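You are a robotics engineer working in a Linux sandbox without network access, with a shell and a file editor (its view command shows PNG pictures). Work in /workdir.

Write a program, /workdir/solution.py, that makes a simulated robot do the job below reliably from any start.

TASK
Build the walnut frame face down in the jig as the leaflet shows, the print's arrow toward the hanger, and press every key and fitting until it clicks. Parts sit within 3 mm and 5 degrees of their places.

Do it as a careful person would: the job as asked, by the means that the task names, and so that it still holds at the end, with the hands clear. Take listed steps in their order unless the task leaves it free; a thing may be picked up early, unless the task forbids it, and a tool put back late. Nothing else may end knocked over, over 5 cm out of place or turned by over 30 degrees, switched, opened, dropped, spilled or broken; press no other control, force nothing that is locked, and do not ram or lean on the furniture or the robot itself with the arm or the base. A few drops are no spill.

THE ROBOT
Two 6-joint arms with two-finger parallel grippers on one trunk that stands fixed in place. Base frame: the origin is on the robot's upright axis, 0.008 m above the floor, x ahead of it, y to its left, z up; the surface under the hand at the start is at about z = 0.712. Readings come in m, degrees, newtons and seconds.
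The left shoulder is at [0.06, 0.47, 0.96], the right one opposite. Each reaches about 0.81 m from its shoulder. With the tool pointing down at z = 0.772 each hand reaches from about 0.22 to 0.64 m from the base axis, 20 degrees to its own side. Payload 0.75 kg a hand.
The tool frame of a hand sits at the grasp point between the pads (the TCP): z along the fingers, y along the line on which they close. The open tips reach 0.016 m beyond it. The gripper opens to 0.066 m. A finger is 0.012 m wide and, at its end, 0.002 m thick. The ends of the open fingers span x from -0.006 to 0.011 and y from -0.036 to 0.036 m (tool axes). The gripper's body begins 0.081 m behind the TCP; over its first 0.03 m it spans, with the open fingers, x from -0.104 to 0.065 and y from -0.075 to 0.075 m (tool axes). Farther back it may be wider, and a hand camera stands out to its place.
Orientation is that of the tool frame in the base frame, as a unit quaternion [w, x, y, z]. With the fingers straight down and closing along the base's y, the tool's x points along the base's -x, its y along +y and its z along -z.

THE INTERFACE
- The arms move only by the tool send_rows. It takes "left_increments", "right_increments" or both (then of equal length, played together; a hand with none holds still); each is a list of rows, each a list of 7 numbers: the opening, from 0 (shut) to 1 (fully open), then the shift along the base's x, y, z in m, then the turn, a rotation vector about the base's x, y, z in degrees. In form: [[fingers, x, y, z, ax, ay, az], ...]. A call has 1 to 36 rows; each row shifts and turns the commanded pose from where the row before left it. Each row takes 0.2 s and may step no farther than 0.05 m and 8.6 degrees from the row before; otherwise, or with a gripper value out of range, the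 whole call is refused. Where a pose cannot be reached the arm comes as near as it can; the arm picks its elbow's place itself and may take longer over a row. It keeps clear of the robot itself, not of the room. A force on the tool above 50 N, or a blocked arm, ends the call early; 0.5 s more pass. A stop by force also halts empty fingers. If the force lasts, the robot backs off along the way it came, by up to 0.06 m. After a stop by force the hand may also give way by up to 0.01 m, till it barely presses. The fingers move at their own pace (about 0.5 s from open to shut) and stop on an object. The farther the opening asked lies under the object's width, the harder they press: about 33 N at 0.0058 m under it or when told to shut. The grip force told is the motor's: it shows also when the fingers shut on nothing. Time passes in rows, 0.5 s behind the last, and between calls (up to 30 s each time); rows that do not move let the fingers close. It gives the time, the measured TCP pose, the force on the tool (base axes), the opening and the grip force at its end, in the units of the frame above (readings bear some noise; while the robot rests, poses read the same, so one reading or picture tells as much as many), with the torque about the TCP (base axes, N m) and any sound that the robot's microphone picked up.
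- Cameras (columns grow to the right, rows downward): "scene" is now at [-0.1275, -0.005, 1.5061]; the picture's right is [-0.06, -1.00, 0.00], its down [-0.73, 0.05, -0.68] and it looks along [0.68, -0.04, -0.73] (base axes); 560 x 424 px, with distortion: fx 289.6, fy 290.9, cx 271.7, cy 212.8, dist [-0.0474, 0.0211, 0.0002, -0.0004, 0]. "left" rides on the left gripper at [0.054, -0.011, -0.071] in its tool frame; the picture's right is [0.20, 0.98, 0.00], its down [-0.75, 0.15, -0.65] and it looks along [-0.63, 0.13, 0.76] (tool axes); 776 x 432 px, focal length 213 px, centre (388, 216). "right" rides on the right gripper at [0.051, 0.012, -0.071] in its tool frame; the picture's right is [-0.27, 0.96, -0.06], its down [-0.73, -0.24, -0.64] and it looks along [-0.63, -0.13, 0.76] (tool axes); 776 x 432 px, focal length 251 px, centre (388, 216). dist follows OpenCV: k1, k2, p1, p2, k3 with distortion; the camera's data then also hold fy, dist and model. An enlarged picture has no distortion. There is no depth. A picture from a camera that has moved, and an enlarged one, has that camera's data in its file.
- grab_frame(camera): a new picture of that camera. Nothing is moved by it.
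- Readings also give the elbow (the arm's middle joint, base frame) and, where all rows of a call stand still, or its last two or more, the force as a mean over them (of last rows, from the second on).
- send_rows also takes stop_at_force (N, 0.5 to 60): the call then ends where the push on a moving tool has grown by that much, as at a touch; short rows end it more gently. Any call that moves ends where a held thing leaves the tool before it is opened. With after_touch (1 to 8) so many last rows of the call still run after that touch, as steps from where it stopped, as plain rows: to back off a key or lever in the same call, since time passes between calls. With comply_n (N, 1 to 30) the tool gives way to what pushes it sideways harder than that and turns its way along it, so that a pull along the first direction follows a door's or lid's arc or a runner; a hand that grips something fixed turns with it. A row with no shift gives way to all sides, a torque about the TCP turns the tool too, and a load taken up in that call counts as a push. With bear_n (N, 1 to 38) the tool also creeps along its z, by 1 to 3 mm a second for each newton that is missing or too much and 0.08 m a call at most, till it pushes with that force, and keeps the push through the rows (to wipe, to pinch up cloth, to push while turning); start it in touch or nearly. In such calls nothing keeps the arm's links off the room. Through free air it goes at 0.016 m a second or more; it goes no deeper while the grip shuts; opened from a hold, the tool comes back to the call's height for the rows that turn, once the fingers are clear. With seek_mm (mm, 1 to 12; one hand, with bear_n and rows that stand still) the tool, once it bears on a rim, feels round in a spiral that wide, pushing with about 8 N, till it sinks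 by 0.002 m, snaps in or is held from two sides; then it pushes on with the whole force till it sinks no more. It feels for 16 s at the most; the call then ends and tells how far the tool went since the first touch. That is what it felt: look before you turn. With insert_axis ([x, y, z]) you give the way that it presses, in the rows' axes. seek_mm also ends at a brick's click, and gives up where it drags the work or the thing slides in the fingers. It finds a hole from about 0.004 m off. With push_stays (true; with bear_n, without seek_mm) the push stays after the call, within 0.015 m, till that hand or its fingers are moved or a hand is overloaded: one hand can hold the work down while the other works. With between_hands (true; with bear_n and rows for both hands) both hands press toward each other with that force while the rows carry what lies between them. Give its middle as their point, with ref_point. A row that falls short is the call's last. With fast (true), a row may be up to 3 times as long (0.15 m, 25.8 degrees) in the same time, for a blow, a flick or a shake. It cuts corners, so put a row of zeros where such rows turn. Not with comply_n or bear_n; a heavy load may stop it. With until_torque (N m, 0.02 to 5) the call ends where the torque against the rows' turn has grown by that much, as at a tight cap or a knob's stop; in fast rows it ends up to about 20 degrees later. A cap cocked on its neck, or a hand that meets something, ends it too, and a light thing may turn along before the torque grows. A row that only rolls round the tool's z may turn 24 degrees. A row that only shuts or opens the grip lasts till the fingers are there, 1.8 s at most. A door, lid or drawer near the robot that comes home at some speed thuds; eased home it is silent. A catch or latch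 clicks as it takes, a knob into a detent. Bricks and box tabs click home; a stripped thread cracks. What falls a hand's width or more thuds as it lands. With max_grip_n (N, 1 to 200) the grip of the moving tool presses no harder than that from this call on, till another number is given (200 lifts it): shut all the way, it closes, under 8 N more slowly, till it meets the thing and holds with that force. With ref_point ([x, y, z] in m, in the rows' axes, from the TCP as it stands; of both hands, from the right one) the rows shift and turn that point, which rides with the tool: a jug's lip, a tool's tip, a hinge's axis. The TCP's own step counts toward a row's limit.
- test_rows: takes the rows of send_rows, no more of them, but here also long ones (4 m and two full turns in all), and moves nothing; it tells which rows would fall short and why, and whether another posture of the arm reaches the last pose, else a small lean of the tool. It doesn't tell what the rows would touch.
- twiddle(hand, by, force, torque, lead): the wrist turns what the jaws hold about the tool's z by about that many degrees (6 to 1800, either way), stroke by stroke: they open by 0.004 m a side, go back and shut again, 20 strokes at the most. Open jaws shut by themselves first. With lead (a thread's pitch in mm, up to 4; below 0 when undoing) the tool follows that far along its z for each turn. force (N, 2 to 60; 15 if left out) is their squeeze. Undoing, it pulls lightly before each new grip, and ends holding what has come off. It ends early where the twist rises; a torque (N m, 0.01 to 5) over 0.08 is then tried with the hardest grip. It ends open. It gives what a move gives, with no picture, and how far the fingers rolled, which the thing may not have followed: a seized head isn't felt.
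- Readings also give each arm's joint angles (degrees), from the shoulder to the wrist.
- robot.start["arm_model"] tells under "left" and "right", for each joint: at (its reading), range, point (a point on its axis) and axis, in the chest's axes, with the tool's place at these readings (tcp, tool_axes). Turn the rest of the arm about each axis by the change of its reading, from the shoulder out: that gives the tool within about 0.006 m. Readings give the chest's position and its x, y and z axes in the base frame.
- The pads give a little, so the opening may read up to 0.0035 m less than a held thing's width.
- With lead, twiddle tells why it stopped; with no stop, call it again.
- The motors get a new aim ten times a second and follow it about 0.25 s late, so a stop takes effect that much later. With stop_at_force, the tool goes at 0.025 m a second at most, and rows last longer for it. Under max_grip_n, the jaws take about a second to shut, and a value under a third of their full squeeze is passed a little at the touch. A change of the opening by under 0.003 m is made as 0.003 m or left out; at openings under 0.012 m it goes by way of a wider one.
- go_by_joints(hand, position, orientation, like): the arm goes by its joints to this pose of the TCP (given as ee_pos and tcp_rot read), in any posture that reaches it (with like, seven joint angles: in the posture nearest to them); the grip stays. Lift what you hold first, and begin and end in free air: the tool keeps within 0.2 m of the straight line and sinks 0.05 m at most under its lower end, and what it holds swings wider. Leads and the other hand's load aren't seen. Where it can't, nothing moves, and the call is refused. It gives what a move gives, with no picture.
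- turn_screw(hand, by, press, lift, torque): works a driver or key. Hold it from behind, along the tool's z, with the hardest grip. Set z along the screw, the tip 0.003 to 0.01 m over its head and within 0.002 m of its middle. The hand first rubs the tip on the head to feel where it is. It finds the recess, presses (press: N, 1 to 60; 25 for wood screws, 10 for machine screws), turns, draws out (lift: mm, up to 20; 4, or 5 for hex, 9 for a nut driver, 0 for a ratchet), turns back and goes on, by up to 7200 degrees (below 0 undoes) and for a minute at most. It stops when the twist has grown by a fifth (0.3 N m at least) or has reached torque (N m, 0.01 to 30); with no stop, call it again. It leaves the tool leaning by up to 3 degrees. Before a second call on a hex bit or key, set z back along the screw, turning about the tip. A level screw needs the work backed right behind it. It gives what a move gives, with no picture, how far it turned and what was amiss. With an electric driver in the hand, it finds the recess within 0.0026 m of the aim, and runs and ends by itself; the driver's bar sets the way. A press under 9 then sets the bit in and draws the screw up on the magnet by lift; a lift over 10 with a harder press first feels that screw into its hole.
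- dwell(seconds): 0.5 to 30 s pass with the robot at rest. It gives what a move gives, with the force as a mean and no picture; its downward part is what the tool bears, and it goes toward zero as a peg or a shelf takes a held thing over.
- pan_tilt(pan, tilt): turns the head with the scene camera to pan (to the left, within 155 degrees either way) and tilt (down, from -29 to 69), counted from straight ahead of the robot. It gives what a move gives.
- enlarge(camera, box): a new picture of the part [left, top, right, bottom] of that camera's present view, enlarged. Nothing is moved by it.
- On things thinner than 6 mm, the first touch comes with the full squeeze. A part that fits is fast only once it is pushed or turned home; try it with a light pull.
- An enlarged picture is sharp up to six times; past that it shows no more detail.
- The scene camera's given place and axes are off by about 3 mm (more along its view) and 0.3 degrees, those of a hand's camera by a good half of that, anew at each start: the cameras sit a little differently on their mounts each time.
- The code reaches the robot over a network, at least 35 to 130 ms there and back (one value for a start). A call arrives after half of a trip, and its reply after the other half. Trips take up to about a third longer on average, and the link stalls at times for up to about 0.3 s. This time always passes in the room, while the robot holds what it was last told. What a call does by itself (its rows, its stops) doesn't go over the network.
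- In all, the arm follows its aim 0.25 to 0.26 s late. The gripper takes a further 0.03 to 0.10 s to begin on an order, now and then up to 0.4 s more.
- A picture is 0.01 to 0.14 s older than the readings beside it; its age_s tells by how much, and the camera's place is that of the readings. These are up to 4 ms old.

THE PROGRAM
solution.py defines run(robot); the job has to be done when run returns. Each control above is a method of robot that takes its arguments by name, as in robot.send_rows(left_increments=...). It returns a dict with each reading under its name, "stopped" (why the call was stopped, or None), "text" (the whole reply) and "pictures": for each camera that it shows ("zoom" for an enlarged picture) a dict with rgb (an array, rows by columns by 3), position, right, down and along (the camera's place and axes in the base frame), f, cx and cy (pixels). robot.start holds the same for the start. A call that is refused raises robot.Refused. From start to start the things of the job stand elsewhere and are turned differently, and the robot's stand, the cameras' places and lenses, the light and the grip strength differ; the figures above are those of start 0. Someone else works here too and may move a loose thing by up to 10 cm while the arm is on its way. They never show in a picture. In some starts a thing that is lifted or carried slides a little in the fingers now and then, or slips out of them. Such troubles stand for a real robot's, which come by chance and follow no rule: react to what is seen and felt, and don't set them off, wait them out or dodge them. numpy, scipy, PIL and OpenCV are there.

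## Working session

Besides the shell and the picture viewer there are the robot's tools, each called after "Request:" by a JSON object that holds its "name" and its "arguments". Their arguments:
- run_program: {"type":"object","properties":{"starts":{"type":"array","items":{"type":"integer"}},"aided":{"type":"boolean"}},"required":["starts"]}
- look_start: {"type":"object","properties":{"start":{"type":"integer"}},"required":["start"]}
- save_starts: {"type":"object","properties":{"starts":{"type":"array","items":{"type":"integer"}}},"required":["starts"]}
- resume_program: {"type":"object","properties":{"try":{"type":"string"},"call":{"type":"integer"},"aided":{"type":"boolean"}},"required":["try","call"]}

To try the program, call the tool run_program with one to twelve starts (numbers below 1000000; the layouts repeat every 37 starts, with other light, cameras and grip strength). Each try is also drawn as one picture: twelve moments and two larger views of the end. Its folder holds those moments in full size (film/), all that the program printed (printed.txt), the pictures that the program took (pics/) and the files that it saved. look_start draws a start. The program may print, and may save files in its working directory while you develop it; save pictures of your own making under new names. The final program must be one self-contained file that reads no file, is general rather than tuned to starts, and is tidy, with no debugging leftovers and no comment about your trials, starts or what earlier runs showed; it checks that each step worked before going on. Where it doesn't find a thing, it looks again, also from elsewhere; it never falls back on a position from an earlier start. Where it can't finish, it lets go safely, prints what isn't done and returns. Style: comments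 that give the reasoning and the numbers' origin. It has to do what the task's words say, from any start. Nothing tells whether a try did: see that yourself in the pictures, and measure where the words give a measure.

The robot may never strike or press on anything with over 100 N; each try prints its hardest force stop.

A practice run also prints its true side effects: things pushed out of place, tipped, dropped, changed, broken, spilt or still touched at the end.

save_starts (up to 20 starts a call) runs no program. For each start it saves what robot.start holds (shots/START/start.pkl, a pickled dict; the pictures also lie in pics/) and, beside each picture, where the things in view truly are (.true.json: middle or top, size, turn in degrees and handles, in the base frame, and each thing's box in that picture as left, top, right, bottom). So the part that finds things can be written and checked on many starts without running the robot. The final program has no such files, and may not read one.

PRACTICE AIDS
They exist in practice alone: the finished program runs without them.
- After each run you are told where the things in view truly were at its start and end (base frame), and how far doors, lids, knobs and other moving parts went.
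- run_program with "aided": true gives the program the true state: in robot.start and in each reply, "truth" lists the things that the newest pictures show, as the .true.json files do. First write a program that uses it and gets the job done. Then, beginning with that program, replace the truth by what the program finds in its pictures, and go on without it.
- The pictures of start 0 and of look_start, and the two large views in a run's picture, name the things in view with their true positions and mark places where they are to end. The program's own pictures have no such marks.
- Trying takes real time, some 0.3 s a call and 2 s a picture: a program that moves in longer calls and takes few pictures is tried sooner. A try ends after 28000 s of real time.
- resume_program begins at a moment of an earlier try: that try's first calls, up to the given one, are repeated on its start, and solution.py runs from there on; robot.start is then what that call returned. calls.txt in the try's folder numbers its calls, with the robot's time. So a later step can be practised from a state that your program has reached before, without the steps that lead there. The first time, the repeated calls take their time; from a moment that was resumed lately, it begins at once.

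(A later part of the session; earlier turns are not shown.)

```bash
cd /workdir && cat src/80_job.py
```

```text
# ---------------------------------------------------------------------------------------------
# The job.
# ---------------------------------------------------------------------------------------------

class Worker:
    def __init__(self, robot):
        self.link, self.bench = Link(robot), Bench()
        self.arms = self.left, self.right = [Arm(self.link, self.bench, side) for side in ("left", "right")]
        self.lens = robot.start["pictures"]["scene"]
        self.frame = {}         # the mouldings in the jig, by the number of their side
        self.mounted = []       # all parts that are in their places
        self.chosen = self.source = None    # the part in work, and where it was last taken from

    def overview(self):
        """The whole bench from the head, in eight enlarged tiles, with both arms out of the way."""
        for arm in self.arms:
            arm.park()
        lens = self.lens
        centre, half = np.array([lens["cx"], lens["cy"]]), lens["f"] * np.array([0.2, 0.15])
        middles = [centre + lens["f"] * np.array([u, v]) for v in (-0.12, 0.14) for u in (-0.51, -0.17, 0.17, 0.51)]
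        return stitched([self.link.picture("scene", np.r_[m - half, m + half]) for m in middles])

    def prepare(self):
        self.link.call("pan_tilt", pan=0, tilt=52)
        self.lens = self.link.picture("scene")
        view = self.overview()
        self.bench.survey(view)
        Calibration(self.bench, self.arms).run()
        fit([view], self.bench.bodies, self.bench.of("jig", "rack", "long", "short"), [([view], spread(15, 15, 0.3, 0.3))], (25, 10, 3))
        self.eye = view.T
        # Parts that the head can't see are looked for now, so that nothing is set down on them.
        for kind, count in LOOSE.items():
            while len(self.bench.of(kind)) < count and self.search(kind):
                pass

    # ----- finding and taking a part

    def hold_up(self, arm, view, things, doubt=spread(1.2, 1.2, 0.3, 0.3), reaches=(8, 4, 3)):
        """Fit things, given with their doubts, and with them the tool's true pose, which the arm takes over."""
        views = view if isinstance(view, list) else [view]
        bodies = self.bench.bodies + arm.riders()
        groups = [(list(key) if isinstance(key, tuple) else [key], leeway) for key, leeway in things.items()]
        found = fit(views, bodies, sum((group for group, _ in groups), [self.bench.jig]), [(views, doubt)] + groups, reaches)
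        arm.trim = views[0].T @ inv(arm.chain.tool(arm.joints))
        return found

    def spot(self, arm, part):
        """Look at a part from close by; returns whether it lies about where it was thought to."""
        large = part.kind in ("long", "short")
        view = arm.look() if large else arm.look(part.middle, part.shape.radius + 0.012)
        before = part.T
        match = self.bench.settle(view, part, 8 * MM, arm.riders(), (0, 20, -20) if part.kind == "key" else (0,), spread(4, 0, 0, 8))
        if match > 0.3:
            match = self.hold_up(arm, view, {part: spread(3, 0, 0, 3)})[part][0]
        if match < ENOUGH.get(part.kind, 0.6):
            part.T = before
            return False
        if part.kind == "hanger" and roughness(view, part, 1) > roughness(view, part, -1):
            part.T = part.T @ turn(EZ * math.pi)
        return True

    def find_again(self, part, arm):
        """Find a part that is not where it was: by this hand's camera, or else by the others."""
        if part in self.bench.bodies:
            self.bench.bodies.remove(part)
        found = self.bench.seek(arm.look(), part.kind, 1, arm.riders()) or self.search(part.kind)
        if not found:
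            raise Trouble(f"a {part.kind} is no longer where it was")
        part.T, part.hand = found[0].T, None
        self.bench.bodies[self.bench.bodies.index(found[0])] = part

    def search(self, kind):
        """Find one more part of this kind: from the head, or else from the hands, first where the head can't see."""
        bench, view = self.bench, self.overview()
        view.T = self.eye
        found = bench.seek(view, kind, 1)
        x, y = np.meshgrid(np.arange(-0.23, 0.27, 0.012), np.arange(-0.46, 0.5, 0.012))
        grid = apply(bench.jig.T, np.c_[x.ravel(), y.ravel(), np.full(x.size, -0.01)])
        bare = np.min([b.distance(grid) for b in bench.bodies], 0) > 0.012
        bare &= np.min([norm(grid[:, :2] - arm.shoulder[:2]) for arm in self.arms], 0) < 0.73
        bare &= (x.ravel() < 0.12) | (np.abs(apply(inv(bench.of("leaflet")[0].T), grid)[:, 1]) > 0.22)

        def shows(view, riders=(), limit=9):
            uv = view.project(grid)
            some = np.flatnonzero(view.inside(uv, 20) & (norm(grid - view.camera[:3, 3]) < limit))
            seen = np.zeros(len(grid), np.uint8)
            seen[some] = view.cast([*bench.bodies, bench.deck, *riders], uv[some])[0] == 9
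            return bare & (cv2.erode((seen | ~bare).reshape(x.shape), np.ones((2, 2))).ravel() > 0)

        wanted, vantages = np.where(shows(view), 0.03, 1.0), []
        for arm, azimuth, lean, roll in itertools.product(() if found else self.arms, range(0, 61, 12), (10, 35), (-135, -90, 90, 135)):
            heading = -arm.sign * azimuth
            over = (arm.shoulder + rot(EZ * heading * DEG) @ EX * (0.3 + lean / 90)) * (1, 1, 0) + EZ * (bench.table + 0.19)
            T = arm.within_reach(pose(tool_axes(heading, lean, roll), over))
            if arm.room(arm.reach(T)) > 0.025:
                vantages.append((shows(View(arm.lens, T, arm.mount, arm.side), arm.riders(), 0.42), arm, T))
        for _ in range(0 if found else 6):
            seen, arm, T = max(vantages, key=lambda vantage: vantage[0] @ wanted)
            wanted[seen] *= 0.01
            self.other(arm).park()
            arm.travel(T, WIDEST)
            view = arm.look_sharply()
            fit([view], bench.bodies + arm.riders(), bench.of("jig", "rack"), [([view], spread(3, 3, 0.5, 0.5))], (15, 6, 3))
            found = bench.seek(view, kind, 1, others=arm.riders())
            snap(view, bench.bodies + arm.riders(), bench.bodies)
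            if found:
                break
        note("found", kind, [f.middle / MM for f in found])
        return found

    def take(self, part, how):
        """Close the fingers on the part; returns False if it turns out to lie otherwise than planned."""
        part.T = how.place
        arm, relative = how.arm, inv(part.T) @ how.T
        self.other(arm).park()
        arm.travel(arm.within_reach(shift(EZ * (part.shape.high[2] + 0.015)) @ how.T), how.span + 0.012 + 2.5 * how.play)
        if not self.spot(arm, part):
            self.find_again(part, arm)
            return False
        if part.kind in ROUND:
            part.T[:3, :3] = how.place[:3, :3]
        if abs(yaw_of(inv(how.place) @ part.T)) > 15 * DEG:
            return False
        arm.opening = how.span + 2 * how.play
        goal = part.T @ relative
        arm.straight(shift(EZ * (part.shape.high[2] - apply(relative, TIP)[2] + 8 * MM)) @ goal)
        miss = arm.lower_to(goal, tries=3)
        if norm(miss[:2]) > 3.5 * MM or miss[2] < -3 * MM:
            raise Trouble(f"the fingers did not get around the {part.kind}")
        width = arm.grip(0)
        fits = -4 * MM < width - how.grasp.width < 2 * MM
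        if fits or (part.kind == "key" and 4 * MM < width < 0.018):     # a key that has caught by its corners is moved on
            # The fingers have centred and squared the part between them.
            inside, pinch = inv(arm.pose) @ part.T, apply(how.grasp.T, TIP)
            up, across = unit(inside[:3, 2] * (1, 0, 1)), how.grasp.T[:3, 1]
            R = np.c_[cross(EY, up), EY, up] @ np.c_[cross(across, EZ), across, EZ].T
            self.bench.bodies.remove(part)
            part.T, part.hand, arm.held = pose(R, apply(inside, pinch) * (1, 0, 1) - R @ pinch), arm.side, part
            self.source = arm.pose @ part.T
        if not fits:
            raise Trouble(f"the fingers closed to {width / MM:.0f} mm on the {part.kind}")
        return True

    def other(self, arm):
        return self.right if arm is self.left else self.left

    def let_go(self, arm, play=4 * MM):
        part = arm.held
        part.T, part.hand, arm.held = arm.pose @ part.T, None, None
        self.bench.bodies.append(part)
        arm.grip(arm.width + 3 * MM + 2 * play)

    def carry(self, arm, place, height):
        """Bring the load to this height above place."""
        arm.travel(arm.within_reach(shift(height * EZ) @ place @ inv(arm.held.T)))

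    def set_down(self, arm, place):
        part = arm.held
        self.carry(arm, place, 0.015)
        arm.straight(place @ inv(part.T), -2 * EZ, 0.008)
        self.let_go(arm)
        part.T = flat(*part.T[:2, 3], place[2, 3], yaw_of(part.T))

    def plan_leg(self, part, places):
        """The next leg of the part's way. Sheets that leave the hand no room are first slid along their slots."""
        bench, standing = self.bench, [s for s in self.bench.of(*SHEETS) if s not in self.mounted]
        best, slid, poses = next_leg(self.arms, part, places), None, [s.T for s in standing]
        if part.kind == "key" and standing and (best[0] == math.inf or best[1].cramp > 1):
            # At 50 mm aside, a sheet's middle is still 25 mm inside the rack.
            for (goals, extra), aside in itertools.product(((places, 3), (free_spots(bench, part), 40)), bench.mm(-50, 50, 0)):
                for sheet in standing:
                    sheet.T = bench.sheet_in_slot(sheet.kind, aside).T
                leg = next_leg(self.arms, part, goals) if best[0] > extra else best
                if leg[0] + extra < best[0]:
                    best, slid = (leg[0] + extra, *leg[1:3], leg[3] and goals is places), aside
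            for sheet, sheet.T in zip(standing, poses):
                pass
        if best[0] == math.inf:
            raise Trouble(f"no hand can bring the {part.kind} to its place")
        for sheet in standing if slid is not None else ():
            self.slide_sheet(sheet, slid)
        return best[1:]

    def fetch(self, part, places):
        """Take the part in a grasp in which it can be put at one of its places; returns the arm and that pose."""
        for _ in range(7):
            taking, leaving, arrives = self.plan_leg(part, places)
            if self.take(part, taking):
                if arrives:
                    return taking.arm, leaving.place
                self.set_down(taking.arm, leaving.place)
        raise Trouble(f"the {part.kind} could not be taken the right way")

    # ----- step 2: the mouldings

    def lay_moulding(self, side):
        """The stops leave it about 1 mm all round, less than the arm can aim for, so it is rubbed into place."""
        bench, seat, part = self.bench, self.bench.sides()[side], self.choose("short" if side % 2 else "long")
        edge = shift(bench.mm(0, DIM["width"], 0))
        # Where the arms are too short for the far one, it is set down rolled back, or short of its place.
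        places = [(angle / 4 + short / 5, seat @ edge @ shift(short * MM * EY) @ turn(-EX * angle * DEG) @ inv(edge))
                  for angle in (0, 8, 16) for short in (0, 10, 20)]
        arm, place = self.fetch(part, places if side == 0 else places[:1])
        # A long one comes down inside its place, clear of the stops; a short one outside, clear of the long ones.
        along, aside = seat[:3, 0], seat[:3, 1] * (4 * MM if part.kind == "long" else -2.5 * MM)
        self.carry(arm, shift(aside) @ place, bench.mm(DIM["stop_z" if part.kind == "long" else "height"]) + 0.012)
        self.hold_up(arm, arm.look(), {part: IN_HAND, **{m: spread(0.7, 0, 0, 0.3) for m in self.frame.values()}})
        arm.lower_to(shift(aside + EZ * (bench.mm(DIM["stop_z"]) + 4 * MM)) @ place @ inv(part.T), tries=0)
        if part.kind == "short":
            arm.straight(shift(EZ * bench.mm(DIM["stop_z"] - 2)) @ place @ inv(part.T), -EZ)
        for swing in (0, 3, 4.5, 6):
            goal, point = place @ inv(part.T), apply(part.T, bench.mm(0, 15, 0))
            if swing:
                miss = arm.miss(goal, point)[:3] + (0.5 * aside if part.kind == "long" else seat[:3, 1] * swing * 0.3 * MM)
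                arm.rub([miss + along * k * swing * MM for k in (0.5, 1, 0, -1, 0)], 3, point)
            if arm.miss(goal, point)[2] > -bench.mm(DIM["stop_z"] - 2.5) or (part.kind == "long" and not swing):
                arm.straight(shift(0.5 * aside * (part.kind == "long")) @ goal, -2 * EZ, 0.008)
            self.hold_up(arm, arm.look(), {part: IN_HAND, **{m: spread(0.7, 0, 0, 0.3) for m in self.frame.values()}})
            ends = apply(inv(place) @ arm.pose @ part.T, [part.shape.high * (1, 0, 0), part.shape.high * (-1, 0, 0)])
            note("ends", ends[:, 2] / MM, tw(arm.miss(place @ inv(part.T), point)), arm.reading("force"))
            if ends[:, 2].max() < 6 * MM:
                break
        else:
            raise Trouble("a moulding did not go down between the stops")
        goal = place @ inv(part.T)
        arm.straight(shift(-0.4 * aside * (part.kind == "long")) @ goal, -EZ)
        note("final", tw(arm.miss(goal, point)), arm.reading("force"))
        self.let_go(arm)
        part.T = seat @ shift(EY * (apply(inv(seat) @ part.T, edge[:3, 3]) - edge[:3, 3])[1])
        for pushes_left in (2, 1, 0):
            arm.rise(0.05)
            self.hold_up(arm, arm.look(), {part: spread(2.5, 0, 0, 1.2), **{m: spread(0.7, 0, 0, 0.3) for m in self.frame.values()}}, reaches=(12, 6, 3))
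            inward = apply(inv(seat) @ part.T, [part.shape.high * (k, 0, 0) for k in (1, -1)])[:, 1]
            note("inward", inward / MM)
            if part.kind == "short" or inward.max() < 1.5 * MM or not pushes_left:
                break
            # From inside, the shut fingers push it out to the stops. They touch it with their tips 4 mm away.
            x = apply(inv(seat) @ goal, TIP)[0]
            behind = [pose(goal[:3, :3], apply(seat @ edge, (x, y, 6 * MM))) @ shift(-TIP) for y in (inward.max() + 0.01, 0, 6 * MM)]
            arm.opening = 0
            arm.straight(shift(0.025 * EZ) @ behind[0])
            arm.lower_to(behind[0], within=3 * MM)
            arm.through(behind[1:])
            part.T = seat
        off = difference(part.T, seat)
        note("LAID", tw(off))
        if norm(off[:2]) > 3.5 * MM or abs(off[5]) > 2 * DEG:
            raise Trouble(f"a moulding lies {norm(off[:2]) / MM:.0f} mm and {abs(off[5]) / DEG:.0f} degrees off its place")
        self.frame[side] = part
        self.mounted.append(part)

    # ----- steps 3, 8 and 9: keys and fittings

    def close_look(self, arm, part, seat):
        """Measure a part against its seat; returns the part's pose in the seat's frame."""
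        views = [arm.look(), arm.look(apply(seat.T, EZ * (seat.depth + 5 * MM)), part.shape.radius + 0.015)]
        things = {body: spread(0.7, 0.2 * (body.kind == "backing"), 0, 0.3) for body in seat.bodies}
< truncated lines 260-348 >
..."ledge"]) + below, yaw)

    def watch(self, arm):
        """Measure by the head's camera how the sheet sits in the hand, whose own camera sees it only edge on."""
        sheet, bench = arm.held, self.bench
        there = sheet.at(arm.pose @ sheet.T)
        outline = View(self.lens).project(np.concatenate([apply(b.T, b.shape.corners) for b in (there, bench.jig)]))
        view = View(self.link.picture("scene", np.r_[outline.min(0) - 4, outline.max(0) + 4]))
        view.T = self.eye
        bodies = bench.bodies + [there] + [hand_at(a.pose, a.width) for a in self.arms]
        fit([view], bodies, [bench.jig, *self.frame.values()], [([view], spread(3, 3, 0.2, 0.2))], (8, 3))
        # It can slide along the pads and turn about the pinch.
        pinch = Body("pinch", None, arm.pose @ shift(TIP))
        free = np.kron(np.eye(2), pinch.T[:3, :3]) @ np.diag([3 * MM, 0.3 * MM, 3 * MM, 0.7 * DEG, 3 * DEG, 0.5 * DEG])
        before = sheet.T
        match = fit([view], bodies, [there], [([pinch, there], free)], (14, 6, 3))[there]
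        sheet.T = inv(arm.pose) @ there.T
        note("  watch", match, tw(difference(sheet.T, before))); snap(view, bodies, [there, bench.jig])
        return match[0]

    def grip_sheet(self, sheet, how):
        """Take hold of a sheet in the rack."""
        arm, bench = how.arm, self.bench
        self.other(arm).park()
        arm.travel(arm.within_reach(shift(0.03 * EZ) @ how.T), 0.032)
        before = bench.rack.T
        self.hold_up(arm, arm.look(), {(bench.rack, *(s for s in bench.of(*SHEETS) if s not in self.mounted)): spread(2, 0.5, 0, 0.5)})
        arm.lower_to(bench.rack.T @ inv(before) @ how.T)
        self.pinch(arm, sheet, bench.rack.T @ inv(before) @ how.place)
        bench.bodies.remove(sheet)

    def slide_sheet(self, sheet, aside):
        """Slide a sheet along its slot to so far aside of the rack's middle, and lean it back again."""
        bench, now = self.bench, (inv(self.bench.rack.T) @ sheet.T)[1, 3]
        tops = sheet_grasps(bench, 1)
        plan = best_pair(*(stances([self.right], tops, sheet, bench.hanging(sheet.kind, y)) for y in (now, aside)))
        if not plan[1:]:
            raise Trouble(f"the {sheet.kind} is in the way and can't be slid aside")
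        arm = plan[1].arm
        self.grip_sheet(sheet, plan[1])
        arm.through([shift(bench.rack.T[:3, 0] * 4 * MM) @ plan[2].T @ inv(plan[1].T) @ arm.pose])
        self.let_go(arm, 0.012)
        sheet.T = bench.sheet_in_slot(sheet.kind, (inv(bench.rack.T) @ sheet.T)[1, 3]).T
        arm.rise(0.03)

    def pinch(self, arm, sheet, place):
        """Shut the fingers on a sheet, which is at place and comes to lie flat between them."""
        width = arm.grip(0)
        note("  pinch", width / MM, arm.reading("finger_force"))
        if not 0.4 * MM < width < 6 * MM:
            raise Trouble(f"the fingers closed to {width / MM:.1f} mm on the {sheet.kind}")
        inside = inv(arm.pose @ shift(TIP)) @ place
        inside = turn(cross(inside[:3, 2], EY * np.sign(inside[1, 2]))) @ inside
        inside[1, 3] = -inside[1, 2] * self.bench.mm(DIM["sheet_z"]) / 2
        sheet.T, sheet.hand, arm.held = shift(TIP) @ inside, arm.side, sheet

    def fetch_sheet(self, sheet, place):
        """Take the sheet by the edge that will be the near one. From the rack it comes by its top edge, so the
        print and the backing, whose top goes to the far side, are passed to the other hand."""
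        bench, tops = self.bench, sheet_grasps(self.bench, 1)
        takes = stances(self.arms, tops, sheet, bench.hanging(sheet.kind, (inv(bench.rack.T) @ sheet.T)[1, 3]))

        def laying(arms, grasps, place):
            """The wrist needs room to roll on as the sheet is let down, which it has with the camera on the arm's side."""
            return {key: [s for s in options if s.T[1, 0] * s.arm.sign > 0] for key, options in stances(arms, grasps, sheet, [(0, place)]).items()}

        if sheet.kind in ("pane", "mount"):
            plan = best_pair(takes, laying(self.arms, tops, place @ turn(EZ * math.pi)))
            if plan[1:]:
                note("plan", plan[0], plan[1].grasp.label)
                self.grip_sheet(sheet, plan[1])
                plan[1].arm.rise(0.03)
                return plan[2]
        bottoms, plans = sheet_grasps(bench, -1), []
        leaves = laying([self.left], bottoms, place)
        for x, roll in itertools.product((0.36, 0.42), range(0, 360, 45)):
            meeting = [(0, flat(x, 0, bench.table + 0.19, -90 * DEG) @ turn(EX * roll * DEG))]
            if abs(meeting[0][1][:3, 2] @ self.eye[:3, 2]) > 0.5:
                first = best_pair({k: s for k, s in takes.items() if k[0] is self.right}, stances([self.right], tops, sheet, meeting))
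                plans.append((first, best_pair(stances([self.left], bottoms, sheet, meeting), leaves)))
        first, second = min(plans, key=lambda plan: plan[0][0] + plan[1][0])
        if not (first[1:] and second[1:]):
            raise Trouble(f"no way was found to bring the {sheet.kind} to the frame")
        note("plan", first[0], first[1].grasp.label, second[0], second[1].grasp.label, *[s.arm.reach(s.T) / DEG // 1 for s in first[1:] + second[1:]])
        self.grip_sheet(sheet, first[1])
        self.right.rise(0.03)
        self.right.travel(first[2].T)
        self.left.travel(second[1].T @ shift(-0.05 * EZ), 0.04)
        self.watch(self.right)
        there = self.right.pose @ sheet.T
        self.left.straight(there @ second[1].grasp.T)
        self.left.lower_to(there @ second[1].grasp.T)
        self.pinch(self.left, sheet, there)
        self.right.held = None
        self.right.grip(0.04)
        self.right.straight(self.right.pose @ shift(-0.06 * EZ))
        self.right.park()
        return second[2]

    def lay_sheet(self, sheet):
        """Set the sheet's far edge into the rebate and let the near one down. A finger can't be drawn out from
        under it without dragging it along, so it is first rested on the near stud, and then pushed in."""
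        bench, half = self.bench, self.bench.mm(DIM["sheet_x"])
        slope = shift(half * EX) @ turn(EY * 30 * DEG) @ shift(-half * EX)
        how = self.fetch_sheet(sheet, self.rebate(sheet) @ slope)
        arm, sloping, frame = how.arm, inv(self.rebate(sheet)) @ how.place, {tuple(self.frame.values()): spread(0.7, 0, 0, 0.3)}

        def goal(x, y, z):
            return self.rebate(sheet) @ shift(np.array([x, y, z]) * MM) @ sloping @ inv(sheet.T)

        rim = (self.frame[0].T[2, 3] + bench.mm(DIM["height"]) - self.rebate(sheet)[2, 3]) / MM
        short = -bench.mm(15) / MM      # brings its near edge 4 mm past the stud
        arm.travel(goal(short, 0, rim + 16))
        self.hold_up(arm, arm.look(), frame)
        self.watch(arm)
        edge = apply(sheet.T @ inv(sloping), half * EX)
        arm.lower_to(goal(short, 0, rim + 5), edge, MM)
        arm.through([goal(short, y, z) for y, z in ((0, -1), (2.5, -1.5), (-2.5, -2), (0, -1.5))])
        note("  edge", tw(arm.miss(goal(short, 0, 0), edge)), arm.reading("force")); self.watch(arm)
        self.let_go(arm, 11 * MM)
        seat = self.rebate(sheet)
        sheet.T = seat @ flat(0, 0, 0, yaw_of(sloping))
        # From here on the fingertips are steered, in mm from the near moulding's inner top edge.
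        lip = seat @ shift((-half - MM, 0, rim * MM))
        lower = TIP - np.sign(arm.pose[2, 1]) * EY * arm.width / 2
        start = inv(lip) @ arm.pose @ shift(lower)

        def tip_at(x, z, point=TIP, steeper=17):
            return lip @ pose(rot(EY * steeper * DEG) @ start[:3, :3], (x * MM, start[1, 3], z * MM)) @ shift(-point)

        x, _, z = start[:3, 3] / MM
        arm.through([tip_at(x / 3 - 2, z / 2 + 1, lower, 8), tip_at(-3, 2, lower)])
        note("  down", tw(arm.miss(tip_at(-3, 2, lower), lower)), arm.reading("force")); snap(arm.look(), [], [])
        arm.through([tip_at(-8, 1.5, lower), tip_at(-24, 1.5, lower), tip_at(-42, -3, lower)])
        arm.grip(0)
        arm.lower_to(tip_at(-25, 4)); snap(arm.look(), [], [])
        arm.through([tip_at(-14, 1.5), tip_at(-4, 0.5), tip_at(6, 1)])
        note("  pushed", tw(arm.miss(tip_at(6, 1), TIP)), arm.reading("force")); snap(arm.look(), [], [])
        arm.through([tip_at(-4, 2), tip_at(-12, 20)])
        self.mounted.append(sheet)

    def feel(self, sheet, x, y):
        """Set a fingertip on the sheet, so many mm from its middle; returns the arm and how much too high it lies."""
        spot = apply(self.rebate(sheet), self.bench.mm(x, y, 0) + sheet.shape.solids[0].high * EZ)
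        arm, T = self.press_stance(spot, sheet)
        self.other(arm).park()
        arm.travel(arm.within_reach(shift(0.025 * EZ) @ T), 0)
        arm.straight(shift(-MM * EZ) @ T, -2 * EZ, 0.006)
        self.hold_up(arm, arm.look(), {tuple(self.frame.values()): spread(0.5, 0, 0, 0.2)})
        note("  feel", x, y, tw(arm.miss(T, CORNER)), arm.reading("force"))
        return arm, -arm.miss(T, CORNER)[2]

    def bed_sheet(self, sheet):
        """A sheet that has caught on the rim stands 3 mm proud or more at one of two opposite corners."""
        for swing in (0, 3, 5, 8):
            if swing:
                arm, _ = self.feel(sheet, -10, 0)
                arm.rub([rot(EZ * k * 45 * DEG) @ EX * swing * MM for k in range(9)] + [0 * EX], 3, CORNER)
            proud = max(self.feel(sheet, x, y)[1] for x, y in ((42, 62), (-46, -40)))
            if proud < 1.8 * MM:
                return
        raise Trouble(f"the {sheet.kind} stands {proud / MM:.0f} mm proud")

    # ----- the whole job

    def choose(self, kind):
        """The loose part of this kind that lies farthest left: places are filled from left to right."""
        loose = [b for b in self.bench.of(kind) if b not in self.mounted] or self.search(kind)
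        if not loose:
            raise Trouble(f"a {kind} was not found")
        if self.chosen not in loose:        # a second try goes on with the same part
            self.chosen = max(loose, key=lambda part: part.middle[1])
        return self.chosen

    def steps(self):
        """The leaflet's steps, each as its name, a method and what that works on."""
        bench = self.bench

        def from_left(seats):
            return sorted(seats, key=lambda seat: -seat.T[1, 3])

        for side, name in ((0, "far"), (2, "near"), (3, "right"), (1, "left")):
            yield f"laying the {name} moulding", self.lay_moulding, side
        # A key that is pressed fixes its corner as it stands, so all four go in first.
        sockets = from_left(key_seat(bench, self.frame[k], self.frame[(k + 1) % 4]) for k in range(4))
        yield from (("setting the keys in", self.insert, seat) for seat in sockets)
        yield from (("pressing the keys", self.press, seat) for seat in sockets[::-1])
        for sheet in bench.of(*SHEETS):
            yield f"laying the {sheet.kind}", self.lay_sheet, sheet
            yield f"bedding the {sheet.kind}", self.bed_sheet, sheet
        for seat in from_left(button_seat(bench, m) for m in self.frame.values()) + backing_seats(bench, *bench.of("backing")):
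            yield f"setting the {seat.kind}s on", self.insert, seat
            yield f"pressing the {seat.kind}s", self.press, seat

    def attempt(self, method, thing):
        """Try a step up to four times, with free hands each time."""
        for tries_left in (3, 2, 1, 0):
            try:
                return method(thing)
            except Trouble as trouble:
                note("TROUBLE", trouble)
                if not tries_left:
                    raise
                self.free_hands()

    def free_hands(self):
        for arm in self.arms:
            part = arm.held
            if part and arm.grip(0) < 0.6 * MM:
                note("LOST", part.kind, arm.pose[:3, 3] / MM); snap(arm.look(), [], []); truth(None, self, [{"long": "long m", "short": "short m"}.get(part.kind, part.kind)])
                self.let_go(arm)
                part.T = flat(*part.T[:2, 3], self.bench.table, yaw_of(part.T))
                if part.kind in SHEETS:
                    raise Trouble(f"the {part.kind} slipped out of the hand")
                arm.rise(0.03)
                self.find_again(part, arm)
            elif part:
                if part.kind in SHEETS:
                    raise Trouble("holding a sheet")
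                arm.rise(0.03)
                grasp = Grasp(inv(part.T)[:3, :3], apply(inv(part.T), TIP), arm.width, 0, "")
                options = stances([arm], [grasp], part, free_spots(self.bench, part))
                plan = best_pair(options, options)
                self.set_down(arm, plan[1].place if plan[1:] else self.source)
                arm.rise(0.03)
            else:
                arm.grip(max(arm.opening, arm.width + 0.01))
                arm.rise(0.03)


def roughness(view, hanger, side):
    """How much the colour varies along one edge of the hanger's bar: its teeth make it rough."""
    scale = hanger.shape.high[2] / DIM["boss_z"]
    x, y = np.meshgrid(np.arange(-8, 8, 0.25), side * (DIM["bar_w"] - np.array([0.8, 1.3, 1.8])))
    looks = opponent(view.sample(view.project(apply(hanger.T, np.dstack([x, y, np.full_like(x, DIM["bar_hi"])]) * scale))))
    note("  rough", side, norm(looks[:, 8:] - looks[:, :-8]).mean())
    return norm(looks[:, 8:] - looks[:, :-8]).mean()        # half a tooth apart


OFFSET = np.zeros(3)


class Seat:
    """Where a part belongs, given on each of the bodies that hold it, and how far it slides to get there."""

    def __init__(self, kind, depth, places):
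        self.kind, self.depth, self.places, self.bodies = kind, depth, places, list(places)

    @property
    def T(self):
        poses = [body.T @ place for body, place in self.places.items()]
        return nudged(poses[0], difference(poses[-1], poses[0]) / 2)


def key_seat(bench, first, second):
    """The socket in the mitre between two mouldings that follow each other."""
    c = DIM["notch_at"] / 2 ** 0.5
    places = {m: flat(*bench.mm(end * (DIM[m.kind] / 2 - c), c, DIM["height"] - DIM["key_z"]), end * 45 * DEG)
              for m, end in ((first, 1), (second, -1))}
    return Seat("key", bench.mm(DIM["key_z"]), places)


def button_seat(bench, moulding):
    return Seat("button", bench.mm(DIM["stud_z"]), {moulding: shift(bench.mm(0, DIM["stud_at"], DIM["height"]))})


def backing_seats(bench, backing):
    """The two buffers, and the hanger with its teeth toward the middle of the frame."""
    places = [("buffer", DIM["buffer_x"], side * DIM["buffer_y"]) for side in (1, -1)] + [("hanger", DIM["hanger_x"], 0)]
    return [Seat(kind, bench.mm(6), {backing: flat(*bench.mm(x, y, DIM["sheet_z"]), -90 * DEG)}) for kind, x, y in places]


# How a part may have moved between the fingers: along the tool's x and z, and about its y.
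IN_HAND = np.diag([1.5 * MM, 0.3 * MM, 1.5 * MM, 1 * DEG, 2 * DEG, 0.7 * DEG])
```

```bash
cd /workdir && sed -n 255,352p src/80_job.py
```

```text
    def close_look(self, arm, part, seat):
        """Measure a part against its seat; returns the part's pose in the seat's frame."""
        views = [arm.look(), arm.look(apply(seat.T, EZ * (seat.depth + 5 * MM)), part.shape.radius + 0.015)]
        things = {body: spread(0.7, 0.2 * (body.kind == "backing"), 0, 0.3) for body in seat.bodies}
        self.match = self.hold_up(arm, views, {part: IN_HAND if part.hand else spread(1, 3, 3, 2), **things})[part][0]
        return inv(seat.T) @ (arm.pose @ part.T if part.hand else part.T)

    def insert(self, seat):
        """Start a key in its socket, or a fitting on its studs, and let it drop."""
        part, started = self.choose(seat.kind), shift(EZ * (seat.depth - 3 * MM))
        # Where the hand lacks room or reach, the seat's clearance lets the part start at a slant.
        slants = [(0, 0)] + list(itertools.product((6, 11), range(0, 360, 90)))
        arm, place = self.fetch(part, [(angle, seat.T @ started @ turn(rot(EZ * way * DEG) @ EX * angle * DEG)) for angle, way in slants])
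        started = inv(seat.T) @ place
        self.carry(arm, place, 0.015)
        clicks = self.link.clicks
        self.close_look(arm, part, seat)
        arm.lower_to(shift(6 * MM * EZ) @ seat.T @ started @ inv(part.T), part.T[:3, 3], MM)
        self.close_look(arm, part, seat)
        for swing in (0, 1.5, 2.5, 3.5, 2, 3, 4.5):
            goal, point = seat.T @ started @ inv(part.T), part.T[:3, 3]
            if swing:
                miss = arm.miss(goal, point)[:3]
                ring = [rot(EZ * k * 60 * DEG) @ unit(miss * (1, 1, 0)) * swing * MM for k in range(7)]
                arm.rub([miss + offset for offset in ring] + [miss], 3, point)
            else:
                arm.straight(shift(OFFSET) @ goal, -0.5 * EZ, 0.003)
            there = self.close_look(arm, part, seat)
            note("  IN", swing, tw(difference(there, started)), arm.reading("force"), self.link.clicks)
            if there[2, 3] < seat.depth - 2 * MM:
                break
        else:
            raise Trouble(f"the {part.kind} did not go into its seat")
        self.let_go(arm)
        arm.rise(0.02)
        part.T = seat.T @ flat(0, 0, 2 * MM, yaw_of(started))
        there = self.close_look(arm, part, seat)
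        note("  DROPPED", tw(difference(there, flat(0, 0, 0, yaw_of(started)))), self.link.clicks)
        if self.match < 0.3 or norm(there[:2, 3]) > 3 * MM:
            raise Trouble(f"the {part.kind} did not stay in its seat")
        seat.part, seat.clicked = part, self.link.clicks > clicks
        self.mounted.append(part)

    def press_stance(self, spot, part):
        """The arm and the tool's pose for pressing with a corner of the shut fingertips, leaning no more than needed."""
        options = []
        for arm, lean, aside, roll in itertools.product(self.arms, (12, 22, 30, 37, 43, 48, 52), (0, 15, -15, 30, -30), (0, 20, -20)):
            out = spot - arm.shoulder
            R = tool_axes(math.atan2(out[1], out[0]) / DEG + aside, lean, roll)
            T = pose(R, spot - R @ CORNER)
            q = arm.reach(T)
            if q is not None:
                # A hard push puts the shoulder's command 6 degrees beyond where it stands.
                options.append(((lean + abs(aside) + abs(roll)) / 20 + max(0, (q[1] - arm.chain.high[1]) / DEG + 9), arm, T, q))
        for _, arm, T, q in sorted(options, key=lambda option: option[0]):
            if self.bench.room([hand_at(shift(3 * MM * EZ) @ T, 0)], [part]) > MM and arm.forearm_room(arm.chain.links(q)[1]) > 5 * MM:
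                return arm, T
        raise Trouble(f"no hand can press the {part.kind}")

    def press(self, seat):
        """Press a part home, harder and harder, until it clicks."""
        part, top = seat.part, seat.part.shape.high * EZ
        arm, T = self.press_stance(apply(part.T, top), part)
        self.other(arm).park()
        arm.travel(arm.within_reach(shift(0.018 * EZ) @ T), 0.03)
        self.close_look(arm, part, seat)
        arm.grip(0)
        T[:3, 3] = apply(part.T, top) - T[:3, :3] @ CORNER
        arm.lower_to(shift(4 * MM * EZ) @ T, CORNER)
        clicks = self.link.clicks
        for force in (3, 10, 17, 24, 30, 36):
            arm.straight(T if force == 3 else shift(-2 * MM * EZ) @ arm.pose, -force * EZ)
            note("  PRESS", force, tw(arm.miss(T, CORNER)), arm.reading("force"), self.link.clicks)
            seat.clicked |= self.link.clicks > clicks
            if seat.clicked and force > 3:
                break
        arm.rise(0.02)
        arm.grip(0.03)
        there = self.close_look(arm, part, seat)
        note("  HOME", there[:3, 3] / MM, tilt_of(there) / DEG)
        if not seat.clicked:
            raise Trouble(f"the {part.kind} did not click")
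        part.T = seat.T @ flat(0, 0, 0, yaw_of(there))

    # ----- steps 4 to 7: the sheets

    def rebate(self, sheet):
        """Where a sheet lies when it is in: midway between the mouldings, on the sheets before it."""
        bench, sides = self.bench, self.bench.sides()
        moved = sum((m.T - sides[k])[:3, 3] @ sides[k][:3, 1] * sides[k][:3, 1] for k, m in self.frame.items()) / 2
        yaw = np.mean([yaw_of(inv(sides[k]) @ m.T) for k, m in self.frame.items()])
        below = sum(make_shape(kind, bench.scale).high[2] for kind in SHEETS[:SHEETS.index(sheet.kind)])
        return shift(moved) @ bench.jig.T @ flat(0, 0, bench.mm(DIM["ledge"]) + below, yaw)

    def watch(self, arm):
        """Measure by the head's camera how the sheet sits in the hand, whose own camera sees it only edge on."""
        sheet, bench = arm.held, self.bench
```

```bash
cd /workdir && cat src/50_arm.py
```

```text
# ---------------------------------------------------------------------------------------------
# One arm. Paths are planned by the joints and sent as rows of the commanded pose.
# ---------------------------------------------------------------------------------------------

WIDEST = 0.066
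DOWN = np.diag([-1.0, 1, -1])
TIP = np.array([3.85, 0, 16]) * MM      # the middle of the fingertips' edges, in the tool frame
CORNER = np.array([8.3, 0, 16]) * MM    # the end of these edges that is lower when the tool leans forward


class Trouble(Exception):
    """A step did not work; the message says what was seen or felt."""


class Link:
    """Passes calls to the robot and keeps the newest readings."""

    def __init__(self, robot):
        self.robot, self.readings, self.clicks = robot, robot.start, 0

    def call(self, name, **arguments):
        try:
            reply = getattr(self.robot, name)(**arguments)
        except self.robot.Refused as refusal:
            raise Trouble(f"{name} was refused: {refusal}") from refusal
        if "left_ee_pos" in reply:
            self.readings = reply
        self.clicks += any(word in str(reply.get("heard")) for word in ("snap", "click"))
        return reply

    def picture(self, camera, box=None):
        if box is None:
            return self.call("grab_frame", camera=camera)["pictures"][camera]
        return self.call("enlarge", camera=camera, box=[int(round(b)) for b in box])["pictures"]["zoom"]


class Arm:
    # Friction stops each joint short of its command by this much, whichever way it turns, and
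    # its load holds it off by the sag. Both were read from the joints in slow moves.
    PLAY = np.radians([0.13, 1.1, 0.32, 0.25, 0.25, 0.25])
    SAG = np.radians([0, 1.5, 0.37, 0, 0, 0])
    STIFFNESS = np.array([4.3, 4.3, 4.3, 2.5, 2.5, 2.5]) / DEG      # N m for each radian held off the command

    def __init__(self, link, bench, side):
        start = link.robot.start
        self.link, self.bench, self.side, self.sign = link, bench, side, 1 if side == "left" else -1
        self.nominal = self.chain = Chain(start, side)      # as the motors tell it, and as it truly is
        self.trim = np.eye(4)                               # what a look has added at this posture
        self.shoulder = self.nominal.points[1]
        self.lens = start["pictures"][side]
        self.mount = inv(read_pose(start, side)) @ camera_pose(self.lens)
        self.command, self.samples = self.joints - self.SAG, 0
        self.opening = WIDEST
        self.held = None

    def reading(self, name):
        return np.array(self.link.readings[f"{self.side}_{name}"])

    @property
    def width(self):
        return float(self.reading("grip_width"))

    @property
    def joints(self):
        """The joint readings, refined to agree with the tool's pose, which is told more finely."""
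        rough = np.radians(self.reading("joint angles"))[JOINTS]
        fine = self.nominal.solve(read_pose(self.link.readings, self.side), rough)
        return rough if fine is None or np.abs(fine - rough).max() > 1.5 * DEG else fine

    @property
    def pose(self):
        return self.trim @ self.chain.tool(self.joints)

    # ----- planning

    def allowed(self, q):
        """Within the joints' ranges, with elbow and wrist bent enough for rows to steer them."""
        margin = np.radians([5, 2, 12, 8, 8, 4])
        return q is not None and (q > self.chain.low + margin).all() and (q < self.chain.high - margin).all() and q[4] > 12 * DEG

    def reach(self, T):
        """The joint angles, elbow up and wrist bent downward, that put the tool at T, or None."""
        out = apply(T, -0.2 * EZ) - self.chain.points[1]        # the wrist lies 0.2 m behind the TCP
        if not 0.15 < norm(out[:2]) < norm(out) + 1e-9 < 0.606:
            return None
        azimuth, fold = math.atan2(out[1], out[0]), math.acos(norm(out) / 0.606)
        rise = math.asin(out[2] / norm(out))
        # Upper arm and forearm are equally long; the upper arm rises at 78.8 degrees at reading 0.
        q = np.array([-self.sign * azimuth, 78.8 * DEG - rise - fold, 11.2 * DEG + 2 * fold, 0, 0, 0])
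        _, _, axes = self.chain.links(q)
        ahead = -self.sign * axes[3]
        q[4] = math.acos(np.clip(ahead @ T[:3, 2], -1, 1))
        q[3] = math.atan2(cross(axes[4], cross(ahead, T[:3, 2])) @ axes[3], axes[4] @ cross(ahead, T[:3, 2]))
        q[5] = -self.sign * yaw_of(inv(self.chain.tool(q)) @ T)
        q = self.chain.solve(T, q)
        if q is not None:
            q[5] = wrap(q[5])
        return q if self.allowed(q) else None

    def within_reach(self, T):
        """T, drawn in toward the shoulder, or put out from it and from the deck, as far as needed."""
        out = (T[:3, 3] - self.shoulder) * (1, 1, 0)
        way = -unit(out) * (norm(out) > 0.45) + EX * (T[0, 3] < 0.35 or norm(out) <= 0.45)
        for pull in np.arange(0, 0.3, 0.01):
            q = self.reach(shift(way * pull) @ T)
            if q is not None and self.deck_room(q) > 5 * MM:
                return shift(way * pull) @ T
        raise Trouble(f"a pose is out of the {self.side} arm's reach")

    def room(self, q, skip=()):
        """The room around the hand, its load and the forearm at these joint angles."""
        T, joints, _ = self.chain.links(q)
        movers = [hand_at(T, max(self.opening, self.width))] + ([self.held.at(T @ self.held.T)] if self.held else [])
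        return min(self.bench.room(movers, skip), self.forearm_room(joints), self.deck_room(q))

    def deck_room(self, q):
        """The robot judges its distance from the deck by the readings, not by where the hand truly is."""
        return hand_at(self.nominal.tool(q), WIDEST).gap(self.bench.deck)

    def forearm_room(self, joints):
        points = np.linspace(joints[2], joints[4], 12)      # its axis; it is 0.04 m in radius at most
        return min((b.distance(points, 0.07).min() for b in self.bench.bodies), default=0.07) - 0.04

    def line(self, T, q=None, step=0.015):
        """Joint angles along the straight way to T, from q or from where the arm is."""
        q = self.joints if q is None else q
        start = self.chain.tool(q)
        change = difference(inv(self.trim) @ T, start)
        path = []
        for share in np.linspace(0, 1, 2 + int(max(norm(change[:3]) / step, norm(change[3:]) / (7 * DEG))))[1:]:
            q = self.chain.solve(nudged(start, share * change), q)
            if q is None or (q < self.chain.low).any() or (q > self.chain.high).any():
                raise Trouble(f"a straight move is out of the {self.side} arm's reach")
            path.append(q)
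        return path

    def is_clear(self, path, margin):
        for a, b in zip(path, path[1:]):
            count = 2 + int(np.abs(b - a) @ (0.7, 0.7, 0.45, 0.25, 0.25, 0.12) / 0.035)     # lever arms in m
            if any(self.room(q) < margin for q in np.linspace(a, b, count)[1:]):
                return False
        return True

    def route(self, T):
        """Up, across and down to T, as low as leaves 2 cm of room on the way across."""
        here, goal = self.joints, self.reach(T)
        if goal is None:
            raise Trouble(f"a pose is out of the {self.side} arm's reach")

        def climb(q, height, pull):
            P = self.chain.tool(q)
            rise = max(0.02, self.bench.table + height - P[2, 3])
            path = [q]
            for up, inward in ((rise / 2, 0), (rise, 0)) + ((rise, pull),) * (pull > 0):
                way = EZ * up + unit((self.shoulder - P[:3, 3]) * (1, 1, 0)) * inward
                path += self.line(self.within_reach(shift(way) @ P), path[-1], 0.038)
            return path

        # Where the wrist has far to turn, a long load swings low, and the shoulder has to lift it farther.
        for (pull, arch), height in itertools.product(((0, 0), (0.12, 0), (0, 15), (0, 30)), np.arange(0.06, 0.43, 0.04)):
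            try:
                up, down = climb(here, height, pull), climb(goal, height, pull)
            except Trouble:
                continue
            for path in (up, down) if arch else ():
                path.append(path[-1] - np.eye(6)[1] * arch * DEG)
            if self.is_clear([up[-1], down[-1]], 0.02) and all(self.is_clear(p, min(0.006, self.room(p[0]) - MM)) for p in (up, down)):
                return up[1:] + down[::-1]
        raise Trouble(f"the {self.side} arm has no clear way")

    # ----- moving

    def rows(self, commands, step):
        """Rows that take the command through these joint angles, by straight lines in joint space."""
        rows, T = [], self.nominal.tool(self.command)
        for goal in commands:
            start = self.command
            speed = np.array([self.nominal.jacobian(q)[1] @ (goal - start) for q in np.linspace(start, goal, 5)])
            n = 1 + int(max(norm(speed[:, :3]).max() / step, norm(speed[:, 3:]).max() / (8.2 * DEG)))
            for q in np.linspace(start, goal, n + 1)[1:]:
                T, before = self.nominal.tool(q), T
                change = difference(T, before)
                rows.append([self.opening / WIDEST, *change[:3].tolist(), *(change[3:] / DEG).tolist()])
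            self.command = goal
        return rows

    def still(self, count):
        return [[self.opening / WIDEST, 0, 0, 0, 0, 0, 0]] * count

    def send(self, rows, **options):
        for first in range(0, len(rows), 36):
            reply = self.link.call("send_rows", **{self.side + "_increments": rows[first:first + 36]}, **options)
            if reply["stopped"]:
                break
        return reply

    def follow(self, path, push=None, step=0.04):
        """Move the joints through path, leading each by its play so that it comes to rest on the goal.
        With push (N, base axes) the tool is taken to be in touch with something, and bears on it so."""
        before, command, commands = self.joints, self.command, []
        load = 0 if push is None else self.jacobian(TIP)[:3].T @ push / self.STIFFNESS
        for goal in path:
            # A joint that is within 0.2 mm of its goal is best left well inside its play.
            way = np.sign(goal - before) * (np.abs(goal - before) > np.radians([0.02, 0.02, 0.03, 0.06, 0.06, 0.3]))
            way[1] = way[1] or (0.75 if push is None else 1)
            lead = way * self.PLAY - self.SAG + load
            if np.abs(before + lead - command).max() > DEG:
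                commands.append(command + 0.9 * (before + lead - command))      # first take up the play
            command, before = goal + lead, goal
            commands.append(command)
        rows = self.rows(commands, step)
        reply = self.send(rows + self.still(1))
        if reply["stopped"] or "out of reach" in reply["text"]:
            self.command, self.samples = self.joints - self.SAG, 0
            raise Trouble(f"the {self.side} arm was stopped: {reply['stopped'] or 'out of reach'}")
        if push is None:
            # What is missed is partly jitter, and partly stays at this posture: take the mean over the moves.
            self.samples = 1 if len(rows) > 8 else self.samples + 1
            missed = np.clip(before - self.joints, -4 * DEG, 4 * DEG) * (1, way[1] == 1, 1, 1, 1, 1)
            self.command = self.command - missed / min(self.samples + 0.3, 3)
        return reply

    def travel(self, T, opening=None):
        """Go to T by a clear way. The fingers take up the new opening only once they have risen clear."""
        old, new = self.opening, self.opening if opening is None else min(opening, WIDEST)
        if new != old and self.room(self.joints) < 0.028:
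            self.rise(0.025)
        self.trim, self.opening = np.eye(4), new
        self.follow(self.route(T))

    def straight(self, T, push=None, step=0.015):
        return self.follow(self.line(T, step=step), push)

    def through(self, poses):
        """Slowly through these poses, in light touch with something."""
        path = [self.joints]
        for T in poses:
            path += self.line(T, path[-1], 0.006)
        self.follow(path[1:], 0 * EZ)

    def jacobian(self, point):
        here, J = self.chain.jacobian(self.joints)
        J[:3] += cross(J[3:].T, here[:3, :3] @ point).T
        return J

    def miss(self, T, point):
        """How far a point of the tool frame is from where the pose T would put it."""
        return difference(T @ shift(point), self.pose @ shift(point))

    def small_step(self, twist, point):
        """The joints' turns for a small move, which gives up some tilt and height rather than cross the shoulder's play."""
        W = 1 / np.diag(spread(0.2, 0.6, 0.6, 0.25))
        A, b = np.r_[self.jacobian(point) * W[:, None], np.eye(6) / (1.5 * DEG)], np.r_[W * twist, np.zeros(6)]
        step = np.linalg.lstsq(A, b)[0]
        if step[1] < 0 or twist[2] >= 0:
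            step = np.insert(np.linalg.lstsq(np.delete(A, 1, 1), b)[0], 1, 0)
        return step

    def lower_to(self, T, point=TIP, within=1.5 * MM, tries=2):
        """Come down on T through free air; returns what is still missed."""
        self.straight(T)
        for _ in range(tries):
            miss = self.miss(T, point)
            if norm(miss[:2]) < within and miss[2] > -1.5 * MM:
                break
            self.follow([self.joints + self.small_step(miss, point)])
        return self.miss(T, point)

    def rub(self, offsets, force, point=TIP):
        """Bear down with this force and slide through these level offsets from where the tool is."""
        q = self.joints
        return self.follow([q + self.small_step(np.r_[offset[:2], 0, 0, 0, 0], point) for offset in offsets], -force * EZ)

    def rise(self, height):
        self.straight(self.within_reach(shift(height * EZ) @ self.pose))

    def park(self):
        """Beside the bench, out of the scene camera's view and of the other arm's way."""
        T = pose(tool_axes(self.sign * 30, 0), (0.25, self.sign * 0.58, 1.02))
        if norm(self.pose[:3, 3] - T[:3, 3]) > 0.07:
            self.travel(T, None if self.held else WIDEST)

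    def grip(self, opening, **options):
        self.opening = float(np.clip(opening, 0, WIDEST))
        self.send(self.still(3), **options)
        return self.width

    # ----- seeing

    def look(self, at=None, radius=0.03):
        """A picture by the hand's camera: all of its view, or enlarged about a point."""
        box = None
        if at is not None:
            whole = View(self.lens, self.pose, self.mount)
            ring = whole.project(at + radius * np.r_[np.eye(3), -np.eye(3)])
            half = whole.size * np.clip((np.ptp(ring, axis=0) / whole.size).max(), 0.2, 1) / 2
            middle = np.clip((ring.min(0) + ring.max(0)) / 2, half, whole.size - half)
            box = np.r_[middle - half, middle + half]
        return View(self.link.picture(self.side, box), self.pose, self.mount, self.side)

    def look_sharply(self):
        """All of the hand camera's view, from four enlarged tiles."""
        size = View(self.lens).size
        view = stitched([self.link.picture(self.side, np.r_[corner, np.add(corner, 0.52)] * np.tile(size, 2))
                         for corner in itertools.product((0, 0.48), repeat=2)])
        view.T, view.mount, view.hand = self.pose, self.mount, self.side
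        return view

    def riders(self):
        """What moves with the camera and shows in its pictures: the fingers, then any load."""
        return [Body("fingers", finger_shape(self.width), np.eye(4), self.side)] + ([self.held] if self.held else [])


def hand_at(T, opening, oversize=5):
    return Body("hand", hand_shape(round(opening, 3), oversize), T)


def tool_axes(heading, lean, roll=0.0, sway=0.0):
    """Fingers down, leaning so that they point toward heading, swayed to its left and rolled (degrees)."""
    return rot(EZ * heading * DEG) @ rot(EX * sway * DEG) @ rot(-EY * lean * DEG) @ DOWN @ rot(EZ * roll * DEG)
```

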